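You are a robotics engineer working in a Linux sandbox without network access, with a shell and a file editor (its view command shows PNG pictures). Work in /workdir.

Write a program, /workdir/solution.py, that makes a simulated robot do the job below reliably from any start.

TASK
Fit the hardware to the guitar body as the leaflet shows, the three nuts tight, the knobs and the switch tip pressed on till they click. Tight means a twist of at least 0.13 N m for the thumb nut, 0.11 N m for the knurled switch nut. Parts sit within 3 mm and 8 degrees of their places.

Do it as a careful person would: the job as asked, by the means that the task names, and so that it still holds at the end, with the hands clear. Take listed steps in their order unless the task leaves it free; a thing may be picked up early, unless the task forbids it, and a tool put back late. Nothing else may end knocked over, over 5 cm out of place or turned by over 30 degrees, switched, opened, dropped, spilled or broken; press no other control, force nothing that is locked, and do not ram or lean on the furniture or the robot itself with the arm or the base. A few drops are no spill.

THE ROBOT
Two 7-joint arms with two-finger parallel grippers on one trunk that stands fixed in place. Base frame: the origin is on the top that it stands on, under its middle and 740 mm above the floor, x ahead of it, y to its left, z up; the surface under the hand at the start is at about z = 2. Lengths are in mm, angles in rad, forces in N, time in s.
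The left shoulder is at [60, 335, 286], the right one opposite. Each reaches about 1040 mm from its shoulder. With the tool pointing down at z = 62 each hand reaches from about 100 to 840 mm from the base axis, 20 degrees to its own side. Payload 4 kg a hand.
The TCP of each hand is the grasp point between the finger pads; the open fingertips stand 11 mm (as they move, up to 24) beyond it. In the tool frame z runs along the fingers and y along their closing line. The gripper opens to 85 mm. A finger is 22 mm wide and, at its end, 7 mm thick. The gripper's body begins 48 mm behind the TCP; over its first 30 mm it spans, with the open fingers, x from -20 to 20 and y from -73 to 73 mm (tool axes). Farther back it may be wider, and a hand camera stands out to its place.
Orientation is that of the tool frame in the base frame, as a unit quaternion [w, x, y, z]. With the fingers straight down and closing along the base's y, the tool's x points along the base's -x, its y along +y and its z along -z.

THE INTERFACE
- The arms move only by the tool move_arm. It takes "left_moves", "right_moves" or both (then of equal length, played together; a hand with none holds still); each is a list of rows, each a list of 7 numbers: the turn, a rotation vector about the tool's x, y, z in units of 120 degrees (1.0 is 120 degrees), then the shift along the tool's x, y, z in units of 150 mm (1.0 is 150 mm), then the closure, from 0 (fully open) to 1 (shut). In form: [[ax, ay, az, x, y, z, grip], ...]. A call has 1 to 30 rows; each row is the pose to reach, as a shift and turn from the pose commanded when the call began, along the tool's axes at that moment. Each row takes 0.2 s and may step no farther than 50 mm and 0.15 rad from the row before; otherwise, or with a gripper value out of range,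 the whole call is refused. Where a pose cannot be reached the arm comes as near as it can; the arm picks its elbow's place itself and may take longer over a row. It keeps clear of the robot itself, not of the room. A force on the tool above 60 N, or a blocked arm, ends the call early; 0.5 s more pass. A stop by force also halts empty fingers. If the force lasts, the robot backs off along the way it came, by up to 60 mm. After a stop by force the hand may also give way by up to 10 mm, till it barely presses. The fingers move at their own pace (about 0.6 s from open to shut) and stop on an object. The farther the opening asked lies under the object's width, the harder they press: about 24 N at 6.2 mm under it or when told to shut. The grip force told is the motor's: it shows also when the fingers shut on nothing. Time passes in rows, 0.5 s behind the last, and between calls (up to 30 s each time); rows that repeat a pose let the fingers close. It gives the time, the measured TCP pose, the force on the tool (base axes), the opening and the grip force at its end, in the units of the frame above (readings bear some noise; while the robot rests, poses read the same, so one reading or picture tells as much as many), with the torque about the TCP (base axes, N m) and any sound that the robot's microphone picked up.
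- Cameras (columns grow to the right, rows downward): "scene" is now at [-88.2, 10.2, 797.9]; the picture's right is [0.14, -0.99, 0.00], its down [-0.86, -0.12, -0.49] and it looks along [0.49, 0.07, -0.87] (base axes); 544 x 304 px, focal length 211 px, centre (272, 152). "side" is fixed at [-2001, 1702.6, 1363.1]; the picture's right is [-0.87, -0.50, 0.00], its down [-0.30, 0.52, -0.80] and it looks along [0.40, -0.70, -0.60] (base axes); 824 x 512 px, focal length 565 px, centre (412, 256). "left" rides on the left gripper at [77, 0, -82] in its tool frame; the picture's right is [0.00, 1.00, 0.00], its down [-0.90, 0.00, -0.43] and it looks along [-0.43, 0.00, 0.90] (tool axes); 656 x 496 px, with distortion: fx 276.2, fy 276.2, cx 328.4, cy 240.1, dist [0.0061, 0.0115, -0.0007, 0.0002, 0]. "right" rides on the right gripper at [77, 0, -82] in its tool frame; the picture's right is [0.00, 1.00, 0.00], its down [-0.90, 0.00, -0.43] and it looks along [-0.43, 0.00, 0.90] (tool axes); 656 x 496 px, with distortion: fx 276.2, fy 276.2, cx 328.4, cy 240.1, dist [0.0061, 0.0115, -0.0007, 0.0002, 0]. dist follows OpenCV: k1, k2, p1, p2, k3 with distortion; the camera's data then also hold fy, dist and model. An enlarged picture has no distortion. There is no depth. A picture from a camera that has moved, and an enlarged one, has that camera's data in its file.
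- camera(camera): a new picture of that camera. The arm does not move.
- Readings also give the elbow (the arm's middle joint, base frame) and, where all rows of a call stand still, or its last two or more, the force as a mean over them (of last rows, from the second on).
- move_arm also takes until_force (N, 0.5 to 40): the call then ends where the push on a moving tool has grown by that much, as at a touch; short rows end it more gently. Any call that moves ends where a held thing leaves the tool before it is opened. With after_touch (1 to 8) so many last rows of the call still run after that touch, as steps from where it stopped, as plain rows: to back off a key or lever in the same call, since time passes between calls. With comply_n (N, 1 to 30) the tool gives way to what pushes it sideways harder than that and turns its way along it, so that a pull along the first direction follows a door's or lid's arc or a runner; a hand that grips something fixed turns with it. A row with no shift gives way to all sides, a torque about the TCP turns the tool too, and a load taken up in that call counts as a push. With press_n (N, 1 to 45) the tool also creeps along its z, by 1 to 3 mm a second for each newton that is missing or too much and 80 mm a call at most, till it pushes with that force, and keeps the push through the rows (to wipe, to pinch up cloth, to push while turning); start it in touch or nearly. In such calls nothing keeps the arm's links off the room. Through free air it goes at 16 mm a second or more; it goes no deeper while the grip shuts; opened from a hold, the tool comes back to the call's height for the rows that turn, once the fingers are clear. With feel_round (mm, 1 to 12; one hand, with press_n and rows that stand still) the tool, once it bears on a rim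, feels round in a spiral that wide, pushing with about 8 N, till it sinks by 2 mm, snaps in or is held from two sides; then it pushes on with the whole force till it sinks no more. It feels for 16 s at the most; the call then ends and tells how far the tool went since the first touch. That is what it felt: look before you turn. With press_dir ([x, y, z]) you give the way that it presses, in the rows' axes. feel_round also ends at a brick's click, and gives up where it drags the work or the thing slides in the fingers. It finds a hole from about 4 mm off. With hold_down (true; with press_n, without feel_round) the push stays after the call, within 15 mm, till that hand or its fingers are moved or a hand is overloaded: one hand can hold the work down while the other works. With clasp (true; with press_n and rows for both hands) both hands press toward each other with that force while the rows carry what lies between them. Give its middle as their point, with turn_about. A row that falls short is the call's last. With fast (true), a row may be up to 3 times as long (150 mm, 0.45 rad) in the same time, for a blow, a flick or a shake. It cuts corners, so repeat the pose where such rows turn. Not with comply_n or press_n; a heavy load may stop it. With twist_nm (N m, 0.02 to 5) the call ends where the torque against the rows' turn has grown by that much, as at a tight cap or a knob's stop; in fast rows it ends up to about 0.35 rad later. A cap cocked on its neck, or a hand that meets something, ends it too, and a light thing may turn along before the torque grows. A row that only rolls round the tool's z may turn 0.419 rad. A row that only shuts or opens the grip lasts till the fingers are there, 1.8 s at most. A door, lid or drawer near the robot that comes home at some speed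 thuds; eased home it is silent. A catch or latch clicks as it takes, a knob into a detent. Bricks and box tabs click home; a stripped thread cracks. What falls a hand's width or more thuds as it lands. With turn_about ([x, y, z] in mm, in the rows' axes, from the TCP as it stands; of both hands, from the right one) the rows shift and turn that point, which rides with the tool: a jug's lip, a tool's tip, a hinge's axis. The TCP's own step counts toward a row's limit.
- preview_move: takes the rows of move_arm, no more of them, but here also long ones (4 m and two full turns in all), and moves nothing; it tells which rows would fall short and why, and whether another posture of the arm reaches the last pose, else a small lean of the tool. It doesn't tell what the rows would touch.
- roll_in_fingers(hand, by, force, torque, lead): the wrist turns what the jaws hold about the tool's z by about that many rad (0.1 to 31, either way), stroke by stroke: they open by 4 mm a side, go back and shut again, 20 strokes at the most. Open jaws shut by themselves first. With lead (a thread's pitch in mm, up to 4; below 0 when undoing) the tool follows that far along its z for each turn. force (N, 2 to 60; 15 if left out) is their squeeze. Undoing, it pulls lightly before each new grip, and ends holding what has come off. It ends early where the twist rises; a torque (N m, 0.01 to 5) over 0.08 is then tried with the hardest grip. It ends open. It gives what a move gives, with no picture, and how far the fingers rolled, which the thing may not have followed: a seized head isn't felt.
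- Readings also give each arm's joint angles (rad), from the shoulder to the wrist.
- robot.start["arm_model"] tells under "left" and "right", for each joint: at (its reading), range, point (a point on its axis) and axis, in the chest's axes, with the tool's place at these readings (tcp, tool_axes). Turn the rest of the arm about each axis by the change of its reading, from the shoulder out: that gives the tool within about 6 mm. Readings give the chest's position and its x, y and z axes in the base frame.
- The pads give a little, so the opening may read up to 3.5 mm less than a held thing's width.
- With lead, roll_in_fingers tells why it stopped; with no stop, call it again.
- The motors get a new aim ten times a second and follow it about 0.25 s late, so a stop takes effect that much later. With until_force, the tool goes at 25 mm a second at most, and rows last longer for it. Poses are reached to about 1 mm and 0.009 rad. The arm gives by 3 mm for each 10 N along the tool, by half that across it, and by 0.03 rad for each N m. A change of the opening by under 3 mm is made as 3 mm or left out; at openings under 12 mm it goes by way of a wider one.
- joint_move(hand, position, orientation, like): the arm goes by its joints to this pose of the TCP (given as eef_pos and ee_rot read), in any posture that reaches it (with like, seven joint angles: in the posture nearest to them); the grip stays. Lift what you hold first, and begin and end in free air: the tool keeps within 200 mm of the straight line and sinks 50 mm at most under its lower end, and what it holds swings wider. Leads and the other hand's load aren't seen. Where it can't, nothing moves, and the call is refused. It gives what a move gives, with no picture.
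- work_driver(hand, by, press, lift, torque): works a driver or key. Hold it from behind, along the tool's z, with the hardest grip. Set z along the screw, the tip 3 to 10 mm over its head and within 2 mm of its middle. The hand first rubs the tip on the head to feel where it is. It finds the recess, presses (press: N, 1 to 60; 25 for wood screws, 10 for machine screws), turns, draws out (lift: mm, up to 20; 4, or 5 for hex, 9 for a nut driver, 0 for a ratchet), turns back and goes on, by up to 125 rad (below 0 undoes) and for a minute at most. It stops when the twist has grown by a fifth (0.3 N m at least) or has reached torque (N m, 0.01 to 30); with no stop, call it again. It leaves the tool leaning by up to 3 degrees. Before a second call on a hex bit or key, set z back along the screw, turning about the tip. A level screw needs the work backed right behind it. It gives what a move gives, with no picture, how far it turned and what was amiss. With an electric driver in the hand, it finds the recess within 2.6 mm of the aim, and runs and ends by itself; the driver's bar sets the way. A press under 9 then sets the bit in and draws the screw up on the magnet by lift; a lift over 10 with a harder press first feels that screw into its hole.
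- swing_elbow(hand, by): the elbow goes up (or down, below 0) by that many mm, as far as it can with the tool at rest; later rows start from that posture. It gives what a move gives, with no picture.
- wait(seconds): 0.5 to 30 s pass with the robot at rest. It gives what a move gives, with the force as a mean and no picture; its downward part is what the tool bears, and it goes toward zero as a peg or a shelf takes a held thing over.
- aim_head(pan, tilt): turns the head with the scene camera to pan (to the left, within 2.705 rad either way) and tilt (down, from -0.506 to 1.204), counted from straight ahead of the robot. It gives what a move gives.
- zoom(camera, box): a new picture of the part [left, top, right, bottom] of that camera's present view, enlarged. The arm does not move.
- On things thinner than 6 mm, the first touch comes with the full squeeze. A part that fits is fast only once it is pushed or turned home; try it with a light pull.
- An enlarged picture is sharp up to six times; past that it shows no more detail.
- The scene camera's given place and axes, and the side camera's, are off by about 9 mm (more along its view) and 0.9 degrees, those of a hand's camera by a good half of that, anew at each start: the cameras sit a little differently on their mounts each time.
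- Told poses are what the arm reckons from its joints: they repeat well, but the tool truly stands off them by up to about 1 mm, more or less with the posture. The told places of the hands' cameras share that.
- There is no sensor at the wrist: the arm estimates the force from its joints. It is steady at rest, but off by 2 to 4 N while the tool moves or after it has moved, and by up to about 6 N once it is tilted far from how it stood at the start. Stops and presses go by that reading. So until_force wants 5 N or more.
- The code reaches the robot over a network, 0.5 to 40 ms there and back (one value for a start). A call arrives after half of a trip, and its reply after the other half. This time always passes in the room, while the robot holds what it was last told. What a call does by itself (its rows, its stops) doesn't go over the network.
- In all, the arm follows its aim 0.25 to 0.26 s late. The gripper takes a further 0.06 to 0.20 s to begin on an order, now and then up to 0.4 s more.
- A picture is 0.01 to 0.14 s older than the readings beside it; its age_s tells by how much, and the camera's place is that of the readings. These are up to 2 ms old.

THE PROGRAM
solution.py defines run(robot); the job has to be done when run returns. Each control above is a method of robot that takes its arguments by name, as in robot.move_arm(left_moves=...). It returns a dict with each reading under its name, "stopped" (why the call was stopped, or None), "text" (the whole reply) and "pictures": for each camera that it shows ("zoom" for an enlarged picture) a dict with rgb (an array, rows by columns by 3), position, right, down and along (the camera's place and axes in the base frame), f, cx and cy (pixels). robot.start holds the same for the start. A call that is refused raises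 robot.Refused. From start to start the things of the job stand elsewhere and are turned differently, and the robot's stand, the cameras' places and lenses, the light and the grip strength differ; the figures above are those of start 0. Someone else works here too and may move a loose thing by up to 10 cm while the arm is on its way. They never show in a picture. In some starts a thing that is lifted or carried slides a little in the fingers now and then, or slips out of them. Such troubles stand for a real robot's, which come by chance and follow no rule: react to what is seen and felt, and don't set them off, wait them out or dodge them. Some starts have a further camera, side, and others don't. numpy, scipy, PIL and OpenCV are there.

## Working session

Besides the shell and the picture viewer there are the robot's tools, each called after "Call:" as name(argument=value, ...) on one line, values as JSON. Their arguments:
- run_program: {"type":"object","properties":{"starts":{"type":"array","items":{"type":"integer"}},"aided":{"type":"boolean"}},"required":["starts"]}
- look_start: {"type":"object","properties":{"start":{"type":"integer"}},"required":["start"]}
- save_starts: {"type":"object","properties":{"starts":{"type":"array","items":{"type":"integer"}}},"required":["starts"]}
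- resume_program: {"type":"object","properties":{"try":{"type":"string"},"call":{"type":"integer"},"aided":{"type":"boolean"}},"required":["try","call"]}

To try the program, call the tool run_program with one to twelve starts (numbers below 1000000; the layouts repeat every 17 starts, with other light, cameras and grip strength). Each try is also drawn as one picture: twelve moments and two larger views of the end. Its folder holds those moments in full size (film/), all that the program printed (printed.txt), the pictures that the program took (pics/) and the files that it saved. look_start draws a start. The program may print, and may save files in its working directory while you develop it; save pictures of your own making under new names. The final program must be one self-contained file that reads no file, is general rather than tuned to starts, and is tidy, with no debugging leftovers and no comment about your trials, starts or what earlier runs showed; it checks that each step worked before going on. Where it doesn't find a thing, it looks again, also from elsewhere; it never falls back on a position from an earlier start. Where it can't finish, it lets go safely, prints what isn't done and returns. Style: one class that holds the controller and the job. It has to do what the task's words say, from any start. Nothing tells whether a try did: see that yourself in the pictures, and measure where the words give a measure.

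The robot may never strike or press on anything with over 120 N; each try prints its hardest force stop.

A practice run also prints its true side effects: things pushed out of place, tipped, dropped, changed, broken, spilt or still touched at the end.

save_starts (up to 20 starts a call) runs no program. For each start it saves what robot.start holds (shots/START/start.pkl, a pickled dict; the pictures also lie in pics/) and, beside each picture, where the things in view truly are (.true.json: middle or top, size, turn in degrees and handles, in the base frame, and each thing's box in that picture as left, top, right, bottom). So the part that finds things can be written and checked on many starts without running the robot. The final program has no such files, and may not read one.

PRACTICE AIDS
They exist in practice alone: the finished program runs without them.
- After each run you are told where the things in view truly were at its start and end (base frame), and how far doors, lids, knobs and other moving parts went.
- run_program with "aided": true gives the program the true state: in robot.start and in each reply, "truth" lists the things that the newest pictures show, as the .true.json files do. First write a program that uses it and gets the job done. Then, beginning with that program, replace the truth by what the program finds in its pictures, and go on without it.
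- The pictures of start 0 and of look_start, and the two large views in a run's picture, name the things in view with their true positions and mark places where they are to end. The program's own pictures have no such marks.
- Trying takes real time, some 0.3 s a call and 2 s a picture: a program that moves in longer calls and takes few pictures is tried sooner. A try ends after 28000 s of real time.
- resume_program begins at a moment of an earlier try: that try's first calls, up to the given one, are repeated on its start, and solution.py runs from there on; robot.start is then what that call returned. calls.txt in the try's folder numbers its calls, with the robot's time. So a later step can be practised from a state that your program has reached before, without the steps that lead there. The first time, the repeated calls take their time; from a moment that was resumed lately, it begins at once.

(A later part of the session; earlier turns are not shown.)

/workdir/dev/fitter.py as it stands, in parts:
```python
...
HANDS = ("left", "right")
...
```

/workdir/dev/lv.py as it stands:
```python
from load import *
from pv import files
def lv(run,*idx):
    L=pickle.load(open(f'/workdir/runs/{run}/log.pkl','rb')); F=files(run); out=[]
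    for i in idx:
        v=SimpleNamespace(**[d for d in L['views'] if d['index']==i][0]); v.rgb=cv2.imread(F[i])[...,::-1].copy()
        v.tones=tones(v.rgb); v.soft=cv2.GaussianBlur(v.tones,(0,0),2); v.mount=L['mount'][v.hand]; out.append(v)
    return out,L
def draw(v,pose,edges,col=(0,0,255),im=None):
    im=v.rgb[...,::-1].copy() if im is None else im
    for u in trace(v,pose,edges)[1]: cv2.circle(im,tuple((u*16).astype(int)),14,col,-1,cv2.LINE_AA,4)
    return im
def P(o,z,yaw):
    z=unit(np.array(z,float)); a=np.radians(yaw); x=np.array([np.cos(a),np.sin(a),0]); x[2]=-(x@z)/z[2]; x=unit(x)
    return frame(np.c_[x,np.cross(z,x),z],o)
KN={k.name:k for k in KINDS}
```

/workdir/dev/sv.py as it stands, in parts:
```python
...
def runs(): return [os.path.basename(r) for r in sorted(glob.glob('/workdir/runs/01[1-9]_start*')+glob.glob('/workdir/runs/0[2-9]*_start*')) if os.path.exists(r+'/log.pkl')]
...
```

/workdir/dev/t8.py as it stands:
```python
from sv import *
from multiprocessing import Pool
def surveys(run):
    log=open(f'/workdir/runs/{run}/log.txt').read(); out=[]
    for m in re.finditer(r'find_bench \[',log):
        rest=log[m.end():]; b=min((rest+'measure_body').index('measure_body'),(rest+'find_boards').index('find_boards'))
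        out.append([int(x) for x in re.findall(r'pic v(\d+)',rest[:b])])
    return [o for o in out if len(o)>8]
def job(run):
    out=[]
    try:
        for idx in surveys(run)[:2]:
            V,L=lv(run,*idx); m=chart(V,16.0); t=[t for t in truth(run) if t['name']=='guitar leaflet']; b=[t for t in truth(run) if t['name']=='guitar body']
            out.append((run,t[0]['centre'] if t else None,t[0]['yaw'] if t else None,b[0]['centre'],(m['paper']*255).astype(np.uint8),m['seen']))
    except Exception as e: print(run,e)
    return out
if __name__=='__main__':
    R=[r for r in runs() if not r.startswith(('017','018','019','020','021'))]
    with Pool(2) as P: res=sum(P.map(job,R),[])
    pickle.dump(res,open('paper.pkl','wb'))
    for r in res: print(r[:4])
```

```bash
cd /workdir/dev; export OMP_NUM_THREADS=1 OPENBLAS_NUM_THREADS=1; cat > t7.py <<'E'
from sv import *
from t8 import surveys
from multiprocessing import Pool
def ref(view):
    light, red, yellow = np.moveaxis(view.tones, -1, 0)
    levels = cv2.GaussianBlur(view.rgb + np.float32(5), (0, 0), 0.9)
    warmth = np.log(levels[..., 0] / levels[..., 1])
    wooden = (red > 0.08) & (yellow > 0.12) & (yellow < 2.6 * red) & (light > -0.8)
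    m=wooden.mean()
    if m<0.03: return m,0
    wooden &= yellow > np.percentile(yellow[wooden], 85) - 0.15
    return m, np.percentile(warmth[wooden], 35)
def job(run):
    V,L=lv(run,*surveys(run)[0]); out=run
    for h in HANDS:
        r=[ref(v) for v in V if v.hand==h]
        out+=f"\n   {h[0]} "+' '.join(f"{100*w:.0f}"+('' if m>.4 else f'({m:.1f})') for m,w in r)
    return out
if __name__=='__main__':
    R=[r for r in runs() if r.startswith(('015','016','023'))]
    with Pool(2) as P:
        for o in P.imap(job,R): print(o.replace('\n   ',' | '))
E
python3 t7.py
```

```text
015_start340 | l 12 11(0.2) 12(0.1) 12(0.2) 12 12 11 | r 17 17 17 14 16
015_start342 | l 20 19 22(0.3) 20(0.4) 20 21 19 | r 17 18 19 16 17
015_start343 | l 27 26 23 28 28 26 26 24 | r 23 25 20 24(0.4)
015_start345 | l 15 14 17(0.2) 16(0.4) 16 16 17 | r 17 17 18 11(0.3) 18
015_start346 | l 12 11 12(0.3) 10 12 12 10 | r 12 12 10 13(0.1) 12
015_start347 | l 12 10 9 15(0.2) 13(0.4) 12 11 9 | r 16 17 14 15
015_start352 | l 16 16 13 16(0.1) 16 17 16 14 | r 16 17 9 16
015_start354 | l 13 14 | r 14 14 14 12 12(0.4) 14(0.2) 13(0.2) 11(0.3) 14 14
015_start356 | l 14 17 | r 18 19 20 18 20(0.2) 23 16 17 19 19
016_start357 | l 15 13 19(0.2) 16(0.2) 15 16 14 | r 12 13 14 12 13
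016_start358 | l 21 22(0.2) 19 23 23 19 | r 22 23 21 18 22(0.4) 19
016_start360 | l 20 19 17 21(0.4) 20(0.4) 20 20 19 | r 16 17 14 16
016_start362 | l 20 18 18 21(0.2) 20(0.2) 19 20 18 | r 19 20 17 20
016_start364 | l 18 16 20(0.2) 19(0.3) 19 19 17 | r 16 15 16 11(0.3) 15
016_start365 | l 17 17(0.3) 18(0.2) 17(0.2) 18 18 15 | r 19 19 21 13(0.4) 17
016_start369 | l 20 16 20(0.4) 20(0.3) 18 20 18 | r 16 17 17 12 15
016_start371 | l 15 15 19 18 14 | r 22 22 23 20 21 6(0.3) 23 17 23 23 20 22 23 23 21 18 23(0.4) 23(0.4) 21
023_start374 | l 15 15 19(0.2) 18(0.3) 18 18 17 | r 23 25 25 15 25
023_start378 | l 20 18 22(0.4) 21(0.3) 21 20 19 | r 16 18 17 16 17
023_start379 | l 20 9 21(0.2) 15(0.2) 20 15 14 | r 17 16 16 12 14
023_start382 | l 17 17 21(0.3) 18(0.2) 13(0.3) 18 19 16 | r 20 21 22 21
023_start388 | l 11 13 | r 9 14 15 16(0.1) 24(0.2) 11(0.2) 25(0.1) 11(0.3) 14 14
023_start390 | l 16 18 | r 22 23 23 21 24(0.4) 23(0.3) 19 22 23 22
```

```bash
cd /workdir/dev; wc -l src/*.py; cat build.sh; cat src/10_head.py src/20_util.py
```

```text
    62 src/10_head.py
   113 src/20_util.py
   105 src/24_shapes.py
   163 src/26_parts.py
   146 src/28_edges.py
   104 src/29a_colours.py
   152 src/29b_pose.py
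    29 src/30_init.py
   254 src/40_arm.py
    97 src/50_views.py
   196 src/60_bench.py
   137 src/70_plans.py
   278 src/80_job.py
  1836 total
#!/bin/bash
# usage: build.sh [extra dev files]
cd /workdir/dev; cat src/*.py > fitter.py; cat fitter.py "$@" > ../solution.py; mkdir -p /tmp/b; cd /tmp/b; cp /workdir/solution.py .; python3 -c "import solution"
"""Fits the hardware to the guitar body in the order of the leaflet.

Every part is found by its colour, measured by fitting its outline to
close-ups from the hand cameras, stood upright if need be, measured again in
the fingers, and set on its place. Lengths are in mm, angles in rad; poses are
4 x 4 matrices in the base frame.
"""
from contextlib import suppress
from itertools import product
from types import SimpleNamespace

import cv2
import numpy as np
from scipy import ndimage
from scipy.spatial import ConvexHull, cKDTree
from scipy.spatial.transform import Rotation

cv2.setNumThreads(1)

HANDS = ("left", "right")
UP = np.array([0.0, 0.0, 1.0])

# The arm, the gripper and the nominal place of the camera on it.
UPPER_ARM, FOREARM, WRIST_TO_TCP = 421.0, 314.0, 309.5
REACH, STEEPEST_ARM, PARKING_BEARING = (258.0, 715.0), 1.45, 1.25
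FULL_OPENING = 85.0
PAD_HALF_WIDTH, PAD_LENGTH, PAD_THICKNESS, RUBBER = 11.0, 37.5, 6.6, 1.55
TOOL_DOWN = np.diag([1.0, -1.0, -1.0])
CAMERA_MOUNT = np.array([[0.0, -0.90226, -0.43119, 77.0],
                         [1.0, 0.0, 0.0, 0.0],
                         [0.0, -0.43119, 0.90226, -81.5],
                         [0.0, 0.0, 0.0, 1.0]])
PAD_BOXES = ([108, 200, 548, 496], [120, 260, 310, 404], [346, 260, 536, 404], [230, 255, 426, 403])
HEAD_POLE = np.array([-20.0, 0.0, 0.0])

# The maps of the bench: their lower corner, their extent, and the cell of the colour maps.
MAP_CORNER, MAP_EXTENT, MAP_CELL = np.array([-300, -1400]), (1300, 2800), 2
MAP_SHAPE = (MAP_EXTENT[0] // MAP_CELL, MAP_EXTENT[1] // MAP_CELL)

# Distances along a line of sight at which it is tested, and the contrast per pixel of a faint edge.
SIGHT_STEPS = np.array([0.5, 1.2, 2.2, 3.6, 5.5, 8, 11, 15, 19, 24])
FAINT_EDGE = 0.018
PART_COLOURS = ("dark", "pale", "gold")

# The shares of a part's edges that pictures must bear out for it to be perhaps, probably and surely there.
PERHAPS, PROBABLY, SURELY = 0.35, 0.45, 0.53

# Travel: the longest steps of a route in polar terms, and the height kept over things.
ROUTE_STEP, ROUTE_ROOM = np.array([0.06, 38.0, 38.0, 0.09, 0.09, 0.12]), 20.0

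# The lines of sight, in the tool frame, that clear the fingers.
SIGHT_LINES = np.array([[toward, aside, 1.0] for toward in (-0.03, -0.22, -0.42) for aside in (-0.3, 0.0, 0.3)])

# Handling: the room kept under the fingers, their gaps beside a part (with what each costs), and the forces used.
FINGER_ROOM, HAND_ROOM = 0.6, 6.0
GRIP_GAPS, RELEASE_GAP = ((6.0, 0.0), (3.2, 1.2), (1.8, 3.0)), 3.5
TOUCH_FORCE, SEATING_FORCE, LIFTING_FORCE, CLICK_FORCE = 8.0, 10.0, 14.0, 32.0
ARM_GIVE = 0.3
THREAD_PITCH = 1.0
ATTEMPTS = 16


def turn(vector):
    """Rotation matrices from rotation vectors."""
    return Rotation.from_rotvec(vector).as_matrix()


def headings(count):
    """Rotations that divide a full turn about the vertical evenly."""
    return turn(np.arange(count)[:, None] * 2 * np.pi / count * UP)


def rotvec(matrix):
    return Rotation.from_matrix(matrix[..., :3, :3]).as_rotvec()


def winding(poses):
    """Rotation vectors of a series of poses that grow on past half a turn instead of flipping over."""
    vectors = [np.zeros(3)]
    for vector in rotvec(poses):
        choices = vector + 2 * np.pi * np.array([[0], [1], [-1]]) * unit(vector)
        vectors.append(choices[np.linalg.norm(choices - vectors[-1], axis=1).argmin()])
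    return np.array(vectors[1:])


def frame(rotation=np.eye(3), origin=(0.0, 0.0, 0.0)):
    """Poses from rotations and origins; either may be a stack."""
    rotation, origin = np.asarray(rotation, float), np.asarray(origin, float)
    pose = np.zeros(np.broadcast_shapes(rotation.shape[:-2], origin.shape[:-1]) + (4, 4))
    pose[..., :3, :3], pose[..., :3, 3], pose[..., 3, 3] = rotation, origin, 1.0
    return pose


def shifted(pose, shift):
    return frame(pose[..., :3, :3], pose[..., :3, 3] + shift)


def carry(pose, points):
    """Points given in the frame of a pose, in the frame that holds the pose."""
    return np.asarray(points, float) @ pose[:3, :3].T + pose[:3, 3]


def within(pose, points):
    """The reverse of carry."""
    return (np.asarray(points, float) - pose[:3, 3]) @ pose[:3, :3]


def unit(vector):
    return vector / (np.linalg.norm(vector, axis=-1, keepdims=True) + 1e-12)


def angle_between(one, other):
    return np.arctan2(np.linalg.norm(np.cross(one, other), axis=-1), np.sum(one * other, -1))


def swing(start, goal):
    """The rotation vector of the shortest turn from one direction to another."""
    return unit(np.cross(start, goal) + [1e-9, 0, 0]) * angle_between(start, goal)[..., None]


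def squared(pose):
    """A pose turned about its own z till its y is level."""
    axis = pose[:3, 2]
    return frame(turn(swing(UP, axis)) @ turn(np.arctan2(axis[1], axis[0]) * UP), pose[:3, 3])


def wrap(angle):
    return (angle + np.pi) % (2 * np.pi) - np.pi


def ramp(values, low, high):
    return np.clip((values - low) / (high - low), 0, 1)


def grid(*axes):
    """All combinations of the values on the axes, one in each row."""
    return np.stack(np.meshgrid(*axes, indexing="ij"), -1).reshape(-1, len(axes)).astype(float)


def fingertip(opening):
    """How far the fingertips stand beyond the TCP at this opening."""
    return np.sqrt(57.5 ** 2 - (opening / 2 - 5.7) ** 2) - 32.7


def finger_points(width, gap):
    """Points in the tool frame on fingers that close to a width from a gap on each side."""
    half, tip = width / 2 + gap, fingertip(width)
    pad = grid(np.linspace(-11, 11, 7), np.linspace(width / 2 + 1.5, half + PAD_THICKNESS, 4), tip - np.array([0, 6, 16]))
    back = grid([-7, 0, 7], [half + 10, half + 14], tip - np.array([7, 26]))
    knuckle = grid([-14, 0, 14], half + np.array([0, 10, 20, 30]), [tip - 40])
    finger = np.vstack([pad, back, knuckle])
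    return np.vstack([finger, finger * [1, -1, 1]])


def hand_points(opening):
    """Points in the tool frame on the links of the fingers, the camera and the wrist."""
    link = grid([-19, 0, 19], np.array([0.3, 0.65, 1.0]) * (opening * 0.3 + 50), [-38, -62])
    camera = grid([68, 84, 101], [-17, 0, 17], [-84, -114])
    rear = grid([-57, -40], [-25, 0, 25], [-79, -118])
    module = grid([55, 82], [-47, -16, 16, 47], [-142, -168])
    angle, height = grid(np.arange(10) * np.pi / 5, [-95, -130, -170, -215, -260, -310, -350]).T
    wrist = np.c_[45 * np.cos(angle), 45 * np.sin(angle), height]
    return np.vstack([link, link * [1, -1, 1], camera, rear, module, wrist])


def tilt_of(poses):
    """The angle by which tool poses lean from straight down."""
    return np.arccos(np.clip(-poses[..., 2, 2], -1, 1))


def way_out(poses):
    """The steepest way up that lies in the plane of the pads."""
    return unit(UP - poses[..., 2:3, 1] * poses[..., :3, 1])
```

```bash
cd /workdir/dev; cat src/60_bench.py
```

```text
    # ------------------------------------------------------------- the bench

    def overview(self):
        """Roughly where the body lies, as the head's camera sees it."""
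        views = []
        for hand in HANDS:
            self.park(hand)
        for pan in (-0.7, 0.0, 0.7):
            self.robot.aim_head(pan=pan, tilt=1.0)
            views.append(view_of(self.robot.camera(camera="scene")["pictures"]["scene"]))
        ahead = (np.abs(self.places[..., 0] - 350) < 250) & (np.abs(self.places[..., 1]) < 850)
        return self.match_body(views, ahead, 15)[:3, 3]

    @staticmethod
    def match_body(views, allowed, degrees):
        contrast, pose = best_match(chart(views, BODY_HEIGHT)["teal"], outline_points(BODY_OUTLINE),
                                    np.radians(np.arange(0, 360, degrees)), 20, allowed)
        if contrast < 0.2:
            raise RuntimeError("the body is not to be seen")
        return shifted(pose, BODY_HEIGHT * UP)

    def survey(self, middle):
        """Pictures from high up that cover the bench on both sides of a point."""
        views, wish = [], UP + 0.12 * min(self.setbacks, 3) * unit(self.random.normal(size=3) * [1, 1, 0])
        for row, offset in enumerate(range(-500, 501, 200)):
            for x in (500, 215) if row % 2 else (215, 500):
                views += self.views_of(np.array([x, middle[1] + offset, 10.0]), 175, 400, [wish])
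        return views

    def distances(self, point):
        return np.linalg.norm(self.places[..., :2] - point[:2], axis=2)

    def find_bench(self):
        """Finds the body, the leaflet, the boards and the loose parts."""
        middle = self.overview() if self.body is None else self.leaflet[:3, 3] - [180, 0, 0]
        views = self.survey(middle)
        body = self.match_body(views, self.distances(middle) < 260, 4)
        maps = chart(views, 16.0)
        beside = ~area(carry(body, BODY_OUTLINE), MAP_CELL)
        contrast, leaflet = best_match(
            maps["paper"], grid(np.arange(0, 14, 2), np.arange(-LEAFLET_HALF_WIDTH, LEAFLET_HALF_WIDTH + 1, 2), [0]),
            np.radians(np.arange(-10, 11)), 14, beside & (self.distances(body[:3, 3]) < 480))
        if contrast < 0.3:
            raise RuntimeError("the leaflet is not to be seen")
        self.body, self.leaflet, self.boards, self.loose, self.bumps = body, leaflet, [], [], []
        self.map_bench(maps)
        self.draw_heights()
        closer = self.find_boards(maps["brown"], beside & self.work_area)
        self.measure_body(body, views)
        self.take_stock(views + closer, 8)

    def map_bench(self, maps):
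        """Marks out where parts may lie, and how high the leaflet, the wall and the things of other jobs stand."""
        depth, aside, _ = np.moveaxis(within(self.leaflet, self.places), -1, 0)
        leaflet = (depth > -6) & (np.abs(aside) < LEAFLET_HALF_WIDTH + 8)
        outside = np.abs(aside) > WORK_HALF_WIDTH
        self.marked = cv2.morphologyEx(maps["sharp"], cv2.MORPH_OPEN, np.ones((3, 3), np.uint8)) > 0.45
        self.clutter = np.select(
            [depth > WALL_DISTANCE, leaflet, (np.abs(aside) > WORK_HALF_WIDTH + 120) & (depth > -25),
             outside & (~maps["seen"] | grown(maps["foreign"] > 0.6, 2)), outside & grown(maps["sharp"] > 0.45, 2)],
            [2000, LEAFLET_HEIGHT * ramp(depth, -6, LEAFLET_HALF_DEPTH - 6) + 5, LEAFLET_HEIGHT, CLUTTER_HEIGHT, 25])
        self.work_area = (np.abs(aside) < WORK_HALF_WIDTH + 25) & (depth < WALL_DISTANCE - 30) & ~leaflet
        self.work_area &= (aside < WORK_HALF_WIDTH) & (self.places[..., 0] > 30)
        for centre in (*self.shoulder.values(), HEAD_POLE):
            self.work_area &= self.distances(centre) > 60

    def find_boards(self, brown, allowed):
        """Finds the two boards that parts lie on by their colour; returns the closer views they are measured in."""
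        closer = []
        for _ in range(2):
            contrast, guess = best_match(brown, outline_points(BOARD_CORNERS), np.radians(range(-30, 31, 3)), 12, allowed)
            if contrast < 0.15:
                break
            allowed = allowed & (self.distances(guess[:3, 3]) > 200)
            views = self.views_of(guess[:3, 3] + BOARD_SIZE[2] * UP, 175, 320, [UP + [0.25, 0, 0], UP - [0.25, 0, 0]])
            poses = search(views, guess @ frame(turn(np.radians(range(-5, 6))[:, None] * UP)),
                           grid(range(-30, 31, 2), range(-30, 31, 2), [0]), board_edges, np.zeros(3), 2.5)
            fits = [fit(views, pose, board_edges, np.zeros(3), [5, 5, 1e-3, 1e-4, 1e-4, 0.03], [5, 3, 2, 1, 0.7])
                    for pose in [guess, *poses[:3]]]
            self.boards.append(max(fits, key=lambda board: edge_support(views, board, board_edges, 0.6)[0]))
            closer += views
        self.draw_heights()
        return closer

    def measure_body(self, body, views, hands=HANDS):
        """Refines a rough pose of the body, first in the views that it was found in, then in close-ups."""
        edges, across = body_edges(self.done, np.zeros(3), 200), np.arange(-14, 15, 2)
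        body = fit(views, body, edges, np.zeros(3), [5, 5, 1, 1e-4, 1e-4, 0.03], [6, 4, 2.5, 1.5, 1])
        views = [view for x in (-65, 85) for view in self.stereo(carry(body, [x, 0, 0]), 115, hands)]
        edges = body_edges(self.done, np.zeros(3), 200)
        body = search(views, body @ frame(turn(np.radians(range(-5, 6))[:, None] * UP)), grid(across, across, [0]),
                      edges, np.zeros(3), 2.0)[0]
        body = fit(views, body, edges, np.zeros(3), [3, 3, 2, 1e-4, 1e-4, 0.02], [3, 2, 1.2, 0.7, 0.5])
        if np.divide(*edge_support(views, body, edges, 0.5)) < 0.4:
            raise RuntimeError("the body is not where it seemed to be")
        self.body = body
        self.draw_heights()

    def track_body(self, hand):
        """Finds and measures the body again, since it may have been pushed."""
        views = self.views_of(carry(self.body, [20, 0, 0]), 280, 420, [UP], [hand])
        self.measure_body(self.match_body(views, self.distances(self.body[:3, 3]) < 160, 4), views, [hand])

    # ----------------------------------------------------------- loose parts

    def sure_parts(self):
        return [part for part in self.loose if part.share > SURELY]

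    def missing(self, kind):
        return kind.count - sum(thing.kind is kind for thing in self.sure_parts() + self.done)

    def take_stock(self, views, misses):
        """Examines the likeliest spots in the views till each kind is complete or too many showed nothing."""
        levels = cv2.erode(np.minimum(self.tight[::MAP_CELL, ::MAP_CELL], self.body[2, 3]), disc(12))
        maps = chart(views, cv2.GaussianBlur(cv2.dilate(levels, disc(12)), (0, 0), 3) + 9)
        body = area(carry(self.body, BODY_OUTLINE), MAP_CELL)
        maps["dark"] *= np.where(grown(body, 11) & grown(~body, 5), 0.3, 1).astype(np.float32)
        fixed = [carry(self.body @ place, solid.rims[0]) for solid, place in SOCKETS]
        fixed += [carry(self.body @ step.home, step.kind.skin) for step in self.done]
        for kind in KINDS:
            glare = 0.8 if kind is HUMBUCKER else 0.3
            layer = sum(maps[name] * (1 if name == kind.colour else glare) for name in PART_COLOURS)
            yaws = [0] if kind.round else np.radians(np.arange(0, 180, 12))
            tried, failures = np.zeros(MAP_SHAPE, bool), 0
            while self.missing(kind) > 0 and failures < misses:
                known = covered(np.vstack(fixed + [carry(part.pose, part.kind.skin) for part in self.sure_parts()]), 5)
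                contrast, guess = best_match(layer * ~known, kind.skin, yaws, 8, self.work_area & ~known & ~tried)
                if contrast < 0.12:
                    break
                tried |= covered(carry(guess, np.vstack([share * kind.skin for share in (0, 0.3, 0.6, 1)])), 5)
                failures += self.examine(guess[:3, 3], kind, 12 + kind.radius / 4) is None

    def floors(self, point, kind):
        """The heights at which a part near the point may rest."""
        body = area(carry(self.body, BODY_OUTLINE))[cells(point + grid([-1, 0, 1], [-1, 0, 1], [0]) * kind.radius)]
        levels = list(self.body[2, 3] + np.arange(-14, 22, 7)) if body.any() else []
        return levels + ([] if body.all() else [0, BOARD_SIZE[2] - 0.5] + [PEG_SHOULDER] * (kind is SWITCH_RING))

    def examine(self, point, kind, doubt):
        """Measures the part within the doubt of a point, likely one of this kind, and notes it among the loose."""
        rivals = [other for other in KINDS if (other.colour, other.round) == (kind.colour, kind.round)]
        point = np.array([*point[:2], np.median(self.floors(point, kind)) + 6])
        radius = max(other.radius for other in rivals) + doubt + 6
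        views = self.views_of(point, radius, 185, [UP + [0, 0.3, 0], UP - [0, 0.3, 0]])
        if len(views) < 2:
            return None
        part = find_pose(views, kind, point, self.floors(point, kind), doubt)
        if part.share < 0.65:
            part = likeliest([part] + [find_pose(views, other, point, self.floors(point, other), doubt)
                                       for other in rivals if other is not kind])
        if part.share > PERHAPS and (part.share < SURELY or part.pose[2, 2] < 0.75):
            point, axis = carry(part.pose, part.kind.middle), part.pose[:3, 2] * (-1 if kind.round else 1)
            wish = UP + 0.7 * unit(axis * [1, 1, 0] + [1e-3, 0, 0])
            views += self.views_of(point, part.kind.radius + 14, 185, [wish], [views[0].hand])
            part = find_pose(views, part.kind, point, [carry(part.pose, part.kind.hull)[:, 2].min()], 6)
        if part.share < PROBABLY or (kind.round and colour_shares(views, part.kind, part.pose)[kind.colour] < 0.35):
            return None
        return self.note(part)

    def note(self, part):
        """Adds a part to the loose ones, in place of any that was thought to lie there."""
        middle = carry(part.pose, part.kind.middle)
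        if part.kind.round:
            part.pose = squared(part.pose)
        if part.kind is SWITCH_RING and abs(middle[2] - PEG_SHOULDER) < 4:
            self.bumps.append(grid(np.arange(-6, 7), np.arange(-6, 7), [PEG_HEIGHT]) + middle * [1, 1, 0])
        self.loose = [other for other in self.loose
                      if np.linalg.norm(carry(other.pose, other.kind.middle) - middle) > 8] + [part]
        around = covered(carry(part.pose, part.kind.skin), 14)
        self.marked = self.marked & ~around
        self.clutter[around & (self.clutter <= CLUTTER_HEIGHT)
                     & (np.abs(within(self.leaflet, self.places)[..., 1]) > WORK_HALF_WIDTH)] = 0
        self.draw_heights()
        return part

    def forget(self, part):
        self.loose = [other for other in self.loose if other is not part]
        self.last_seen = part.pose[:3, 3]
        self.draw_heights()

    def loose_parts(self, kind):
        """The known loose parts of a kind; if there is none, it is sought, first near where one was last."""
        def known():
            return [part for part in self.loose if part.kind is kind]

        if self.last_seen is not None:
            point, self.last_seen = self.last_seen * [1, 1, 0] + 15 * UP, None
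            self.take_stock(self.views_of(point, 150, 330, [UP + [0.25, 0, 0], UP - [0.25, 0, 0]]), 3)
        if not known():
            self.take_stock(self.survey(self.leaflet[:3, 3]), 8)
        if not known():
            self.find_bench()
        if not known():
            raise RuntimeError("it is nowhere to be seen")
        return known()
```

```bash
cd /workdir/dev; cat src/24_shapes.py src/26_parts.py
```

```text
def lathe(profile, core=(0.0, 0.0), at=(0.0, 0.0)):
    """A profile of (radius, height) corners, swept round a rectangle with these half sides.

    A profile that runs upward bounds material, one that runs downward bounds a hole.
    """
    return np.array(profile, float).reshape(-1, 2), np.array(core, float), np.array(at, float)


def rim(radius, height, core, at, spacing):
    """Points and steps along a rectangle that is grown by a radius."""
    count = max(1, int(np.ceil(radius * np.pi / 2 / min(spacing, 0.5 * radius + 1e-9))))
    angles = np.r_[np.arange(4)[:, None] + np.linspace(0, 1, count + 1)] * np.pi / 2
    centres = at + core * np.array([[1, 1], [-1, 1], [-1, -1], [1, -1]])
    corners = (centres[:, None] + radius * np.stack([np.cos(angles), np.sin(angles)], -1)).reshape(-1, 2)
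    corners = np.c_[corners, np.full(len(corners), height)]
    return dashes(corners, np.roll(corners, -1, 0), spacing)


def dashes(starts, ends, spacing):
    """The middles and the steps of short pieces of straight lines."""
    starts, ends = np.asarray(starts, float), np.asarray(ends, float)
    counts = np.ceil(np.linalg.norm(ends - starts, axis=1) / spacing - 0.05).astype(int)
    line = np.repeat(np.arange(len(starts)), counts)
    piece = np.arange(len(line)) - np.repeat(np.cumsum(counts) - counts, counts) + 0.5
    steps = (ends - starts)[line] / counts[line, None]
    return starts[line] + piece[:, None] * steps, steps


def joined(pieces):
    return tuple(np.concatenate(column) for column in zip(*pieces))


def shape(lathes, marks=(), spacing=1.2):
    """A solid with its sharp rims; marks are flat details that hide nothing."""
    rims, walls = [], []
    for profile, core, at in [*lathes, *marks]:
        heading = np.arctan2(*np.diff(profile, axis=0).T)
        sharp = np.r_[True, np.abs(wrap(np.diff(heading))) > 0.17, True][:len(profile)]
        corners = np.unique(profile[sharp & (profile[:, 0] > 0)], axis=0)
        rims += [rim(radius, height, core, at, spacing) for radius, height in corners]
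    for profile, core, at in lathes:
        walls += [[*at, *core, *low, *high] for low, high in zip(profile, profile[1:]) if low[1] != high[1]]
    return SimpleNamespace(rims=joined(rims), walls=np.array(walls).reshape(-1, 8), spacing=spacing)


def inside(solid, points, depth=0.1):
    """Which of the points lie in the material of a solid."""
    x, y, z = np.moveaxis(np.asarray(points, np.float32), -1, 0)
    winding, radii = np.zeros(x.shape, np.int8), {}
    for *base, r0, z0, r1, z1 in solid.walls.tolist():
        at_x, at_y, half_x, half_y = key = tuple(base)
        if key not in radii:
            radii[key] = np.hypot(np.maximum(np.abs(x - at_x) - half_x, 0), np.maximum(np.abs(y - at_y) - half_y, 0))
        sign = 1 if z1 > z0 else -1
        bound = r0 - sign * depth + (r1 - r0) / (z1 - z0) * (z - z0)
        winding += np.int8(sign) * ((z >= min(z0, z1)) & (z < max(z0, z1)) & (radii[key] < bound))
    return winding > 0


def edges_seen(solid, eye, tolerance=0.3):
    """Points and steps along the rims and the contours of a solid that an eye in its frame sees.

    Edges that the eye sees within the tolerance of one another share their length.
    """
    walls = solid.walls[(solid.walls[:, 7] > solid.walls[:, 5]) & (solid.walls[:, 4] > 0)]
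    at, core, (r0, z0, r1, z1) = walls[:, :2], walls[:, 2:4], walls[:, 4:].T
    offset = eye[:2] - at
    sides = []
    for side in (-1, 1):
        corner = np.zeros_like(at)
        for _ in range(2):
            away = offset - corner
            cosine = (r0 + (r1 - r0) / (z1 - z0) * (eye[2] - z0)) / (np.hypot(*away.T) + 1e-9)
            angle = np.arctan2(away[:, 1], away[:, 0]) + side * np.arccos(np.clip(cosine, -1, 1))
            normal = np.c_[np.cos(angle), np.sin(angle)]
            corner = core * np.sign(normal)
        ends = [np.c_[at + corner + radius[:, None] * normal, height][np.abs(cosine) < 1]
                for radius, height in ((r0, z0), (r1, z1))]
        sides.append(dashes(*ends, solid.spacing))
    points, steps = joined([solid.rims, *sides])
    seen = ~hidden(solid, points, eye)
    points, steps = points[seen], steps[seen]
    across = np.linalg.svd(eye[None])[2][1:].T
    scale = (eye @ eye / ((eye - points) @ eye))[:, None]
    along = (steps + points * (steps @ eye / (eye @ eye))[:, None]) @ across
    return points, steps / crowding(scale * points @ across, along, 1.5 * solid.spacing, tolerance)[:, None]


def crowding(places, steps, reach, tolerance):
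    """How many plane edges run together at each of their points."""
    length, along = np.linalg.norm(steps, axis=1), unit(steps)
    one, other = cKDTree(places).query_pairs(np.hypot(reach, 2 * tolerance), output_type="ndarray").T
    gap = places[one] - places[other]
    lengthwise = np.abs((gap * along[one]).sum(1))
    across = np.abs(gap[:, 0] * along[one, 1] - gap[:, 1] * along[one, 0])
    share = np.maximum(0, 1 - lengthwise / reach) * np.maximum(0, 1 - across / (2 * tolerance))
    share *= (along[one] * along[other]).sum(1) ** 4
    total = length + np.bincount(one, share * length[other], len(places))
    return np.maximum(1, (total + np.bincount(other, share * length[one], len(places))) / reach)


def hidden(solid, points, eye):
    return inside(solid, points + SIGHT_STEPS[:, None, None] * unit(eye - points)).any(0)


def faces(axis, width, low, high, shunned=np.zeros((0, 3))):
    """Every way to grip a pair of faces that lie a width apart along an axis.

    Low and high are the corners of the patch midway between the faces that the pads should cover;
    the shunned points stand out from the faces, and the pads must keep off them.
    The grips are poses of the tool in the part's frame, each with a cost for how poorly it holds.
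    """
    closing, low, high = np.eye(3)[axis], np.array(low, float), np.array(high, float)
    patch = grid(*(np.linspace(start, end, 9 if end > start else 1) for start, end in zip(low, high)))
    span, tip = np.min((high - low)[high > low]), fingertip(width)
    along = -UP if axis < 2 else np.eye(3)[0]
    sign, angle, aside, depth = grid([1] if axis < 2 else [1, -1], np.radians(np.arange(-180, 180, 10)),
                                     [0, -4, 4, -7.5, 7.5, -9.5, 9.5],
                                     np.arange(-7, 14.1, 1.0 if span < 10 else 1.5)).T
    axes = turn(angle[:, None] * closing) @ np.stack(
        np.broadcast_arrays(sign[:, None] * np.cross(closing, along), sign[:, None] * closing, along), -1)
    origins = (low + high) / 2 - aside[:, None] * axes[:, :, 0] - (tip - depth)[:, None] * axes[:, :, 2]
    x, _, z = np.moveaxis((patch - origins[:, None]) @ axes, -1, 0)
    share = np.minimum(ramp(PAD_HALF_WIDTH - np.abs(x), 1.5, 2.5), ramp(tip - z, -0.5, 1.5)).mean(1)
    cost = 2 * (1 - share) + 0.7 * np.maximum(0, min(6, span) - share * span) + 0.06 * np.abs(aside)
    cost += 0.04 * np.abs(depth - span / 2 - 1.5) + (axis != 1) * 0.05 * abs(low[1] + high[1])
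    x, _, z = np.moveaxis((shunned - origins[:, None]) @ axes, -1, 0)
    keep = (share * span >= min(2.8, 0.8 * span)) & ((np.abs(x) > PAD_HALF_WIDTH + 1) | (z > tip + 1)).all(1)
    return SimpleNamespace(axis=axis, width=width, grips=frame(axes, origins)[keep], cost=cost[keep])


def kind(name, colour, count, size, lathes, marks=(), *, holds, lean):
    """A kind of part. Its frame lies in the middle of its underside, with y along its long side.

    Holds are the faces by which it is gripped; lean is the angle from which it still settles upright.
    """
    solid = shape(lathes, marks, spacing=0.9 + max(size) / 80)
    cell = 1.0 if max(size) < 40 else 2.0
    axes = [np.linspace(low + 0.15, low + side - 0.15, int(side / cell) + 1)
            for low, side in zip((-size[0] / 2, -size[1] / 2, 0), size)]
    cloud = grid(*axes)
    filled = inside(solid, cloud, 0).reshape([len(axis) for axis in axes])
    skin = cloud[(filled & ~ndimage.binary_erosion(filled)).ravel()]
    is_round = size[0] == size[1]
    spins = frame(headings(24 if is_round else 2))
    return SimpleNamespace(name=name, colour=colour, count=count, size=np.array(size, float), solid=solid, skin=skin,
                           hull=skin[ConvexHull(skin).vertices], cell=cell, round=is_round, spins=spins,
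                           middle=size[2] / 2 * UP, radius=max(size) / 2, holds=holds, lean=lean, sketches={})


def girth(width, low, high):
    return faces(1, width, (0, 0, low), (0, 0, high))


def ends(height, radius):
    return faces(2, height, (-radius, -radius, height / 2), (radius, radius, height / 2))


def flanks(width, height):
    return faces(0, width, (0, -8, 0), (0, 8, height))


def bar(width, height, top, half_top):
    """The holds of a long part: across its flanks or from top to bottom, in the middle or toward an end."""
    return [hold for y in (0, -26, 26) for hold in (
        faces(0, width, (0, y - 8, 0), (0, y + 8, height)),
        faces(2, top, (-half_top, y - 8, top / 2), (half_top, y + 8, top / 2)))]


STRINGS = np.arange(6) - 2.5
KNOB = [lathe([(3.2, 12), (3.2, 1), (4.2, 0), (10.9, 0), (10.9, 12.5), (10.5, 15.7), (7.2, 18)])]
KNOB_HOLDS = [girth(21.8, 0, 13), ends(18, 6)]
HUMBUCKER = kind("humbucker", "dark", 2, (38, 70, 26), [lathe([(1, 0), (1, 23.6)], (17.9, 33.9))],
                 [lathe([(2.5, 26)], at=at) for at in grid([-9.4, 9.4], 10 * STRINGS)],
                 holds=[flanks(38, 23.6), faces(1, 70, (-8, 0, 0), (8, 0, 23.6)), ends(26, 9)], lean=0.5)
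PICKUP_RING = kind("pickup ring", "pale", 2, (47, 90, 8),
                   [lathe([(3.1, 0), (3.1, 8)], (20.4, 41.9)), lathe([(0.2, 8), (0.2, 0)], (19.35, 35.35))],
                   holds=[flanks(47, 8), faces(0, 4, (21.5, -8, 0), (21.5, 8, 8)),
                          faces(1, 9.5, (-8, 40.2, 0), (8, 40.2, 8))], lean=0.5)
SWITCH_RING = kind("switch ring", "pale", 1, (34, 34, 2), [lathe([(6.7, 2), (6.7, 0), (17, 0), (17, 2)])],
                   holds=[girth(34, 0, 2)], lean=0.5)
POST = kind("bridge post", "pale", 2, (18, 18, 32),
            [lathe([(4, 0), (4, 16), (8.9, 16), (8.5, 21.6), (2, 21.6), (2, 31)])],
            holds=[girth(17.6, 16, 21.6), ends(32, 2)], lean=0.02)
TAILPIECE = kind("tailpiece", "pale", 1, (20, 102, 14),
                 [lathe([(7, 0), (7, 14)], (3, 44)), *(lathe([(3.4, 14), (3.4, 0)], at=(0, y)) for y in (-41, 41))],
                 [lathe([(0.1, 14.1)], (8, 0.65), (0, y)) for y in 10.4 * STRINGS],
                 holds=bar(20, 14, 14, 9), lean=0.76)
BRIDGE = kind("bridge", "pale", 1, (14, 88, 15),
              [lathe([(5, 0), (5, 11)], (2, 39)), *(lathe([(2.4, 11), (2.4, 0)], at=(0, y)) for y in (-37, 37)),
               *(lathe([(0.4, 11), (0.4, 15)], (1.6, 3.6), (0, y)) for y in 10.4 * STRINGS)],
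              holds=[*bar(14, 11, 15, 2), faces(2, 11, (3.3, -8, 5.5), (7, 8, 5.5), grid([2], range(-30, 31, 2), [5.5]))],
              lean=0.76)
SWITCH_NUT = kind("knurled switch nut", "pale", 1, (19, 19, 8),
                  [lathe([(6.1, 7.8), (6.1, 0.8), (6.9, 0), (9.4, 0.3), (9.2, 7.5)])],
                  holds=[girth(18.6, 0, 7.8), ends(8, 8)], lean=0.65)
THUMB_NUT = kind("thumb nut", "gold", 2, (18, 18, 12),
                 [lathe([(3.2, 9), (3.2, 0.7), (3.9, 0), (8.9, 0), (8.9, 9), (8.1, 10.6), (5.6, 12)])],
                 holds=[girth(17.8, 0, 9), ends(12, 5)], lean=0.55)
SWITCH_TIP = kind("switch tip", "gold", 1, (12, 12, 17),
                  [lathe([(2.3, 10), (2.3, 0.8), (3.1, 0), (5.7, 0), (5.7, 11.9), (5.1, 15), (2.3, 17)])],
                  holds=[girth(11.4, 0, 12), ends(17, 2)], lean=0.15)
CREAM_KNOB = kind("cream tone knob", "pale", 2, (22, 22, 18), KNOB, holds=KNOB_HOLDS, lean=0.35)
BLACK_KNOB = kind("black volume knob", "dark", 2, (22, 22, 18), KNOB, holds=KNOB_HOLDS, lean=0.35)
KINDS = (HUMBUCKER, PICKUP_RING, TAILPIECE, BRIDGE, SWITCH_RING, CREAM_KNOB, BLACK_KNOB, POST, SWITCH_NUT,
         THUMB_NUT, SWITCH_TIP)

# The body. Its frame lies on its top, in the middle of the rear cavity, with x toward the neck.
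BODY_HEIGHT = 45.0
BODY_OUTLINE = np.array([
    (-190, 0), (-188, -42), (-179, -84), (-165, -117), (-140, -137), (-107, -149), (-80, -151), (-44, -144),
    (7, -120), (49, -109), (85, -115), (118, -122), (160, -119), (185, -105), (191, -90), (184, -75), (160, -65),
    (159, -47), (173, -31), (173, 31), (169, 45), (179, 67), (214, 79), (224, 97), (213, 117), (172, 127),
    (127, 126), (76, 115), (34, 122), (-11, 144), (-74, 154), (-110, 149), (-146, 127), (-171, 96), (-187, 54)])
BODY_OUTLINE = np.c_[BODY_OUTLINE, np.zeros(len(BODY_OUTLINE))]
CAVITIES, BUSHINGS, STUDS, SWITCH = [(0, 0), (98, 0)], [(-44, -37), (-44, 37)], [(-90, -41), (-90, 41)], [(136, 92)]
OUTER_POTS, INNER_POTS = [(-74, -130), (-140, -108)], [(-42, -92), (-102, -86)]
SOCKETS = [(solid, frame(origin=[x, y, 0])) for solid, spots in (
    (shape([], [lathe([(0.2, 0)], (19.4, 35.4))], 2.0), CAVITIES),
    (shape([], [lathe([(4.1, 0)]), lathe([(6.5, 0)])]), BUSHINGS),
    (shape([lathe([(2.95, 1), (2.95, 21)])]), STUDS),
    (shape([lathe([(6, 0), (6, 8.4), (2, 8.4), (2, 25.5)])]), SWITCH),
    (shape([lathe([(3, 2), (3, 13.5)])]), OUTER_POTS + INNER_POTS)) for x, y in spots]


def places(kind, spots, seat, entry, drop, twist=0.0, clicks=False):
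    """Places on the body, with the heights of a part's underside when it is home and when it first meets the place.

    Drop is how far above home the fingers may have to stop; twist is the torque that a nut is tightened with.
    """
    return [SimpleNamespace(kind=kind, home=frame(origin=[x, y, seat]), depth=entry - seat, drop=drop, twist=twist,
                            clicks=clicks) for x, y in spots]


STEPS = [*places(HUMBUCKER, CAVITIES, -14, 0, drop=6),
         *places(PICKUP_RING, CAVITIES, 0, 8, drop=2.5),
         *places(SWITCH_RING, SWITCH, 0, 9, drop=5),
         *places(POST, BUSHINGS, -13.6, 2, drop=7),
         *places(TAILPIECE, [(-90, 0)], 0, 22, drop=5),
         *places(BRIDGE, [(-44, 0)], 8, 18, drop=4),
         *places(SWITCH_NUT, SWITCH, 2, 9, drop=-1, twist=0.17),
         *places(THUMB_NUT, STUDS, 14, 22, drop=-1, twist=0.19),
         *places(SWITCH_TIP, SWITCH, 13.5, 26, drop=5, clicks=True),
         *places(CREAM_KNOB, OUTER_POTS, 2.5, 14.5, drop=4.5, clicks=True),
         *places(BLACK_KNOB, INNER_POTS, 2.5, 14.5, drop=4.5, clicks=True)]

# The boards, and the leaflet with its frame in the middle of its front foot and x toward the wall.
BOARD_SIZE = np.array([300, 144, 18])
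BOARD = shape([lathe([(1, 0), (1, BOARD_SIZE[2])], BOARD_SIZE[:2] / 2 - 1)], spacing=5)
BOARD_CORNERS = np.array([(1, 1, 0), (-1, 1, 0), (-1, -1, 0), (1, -1, 0)]) * (BOARD_SIZE / 2 + 0.5)
PEG_SHOULDER, PEG_HEIGHT = 25.5, 36.0
LEAFLET_HALF_WIDTH, LEAFLET_HALF_DEPTH, LEAFLET_HEIGHT = 210, 95, 265
WALL_DISTANCE, WORK_HALF_WIDTH, CLUTTER_HEIGHT = 190, 505, 115


def pad_edges(opening):
    """The edges of the finger pads that a hand's camera sees, in the tool frame."""
    half, tip = opening / 2 + 0.1, fingertip(opening)
    near, far, rear = PAD_HALF_WIDTH - 0.3, -PAD_HALF_WIDTH - 0.3, tip - PAD_LENGTH
    lines = np.array([[(near, half + PAD_THICKNESS, rear + 1), (near, half + PAD_THICKNESS, tip - 4)],
                      [(near, half + RUBBER, rear), (near, half + RUBBER, tip - 4)],
                      [(near, half + RUBBER, rear), (near, half + PAD_THICKNESS - 0.5, rear)],
                      [(far, half, rear), (far, half, tip - 5)],
                      [(far + 5, half, tip), (near - 5, half, tip)]])
    lines = np.vstack([lines, lines * [1, -1, 1]])
    return dashes(lines[:, 0], lines[:, 1], 1.0)
```

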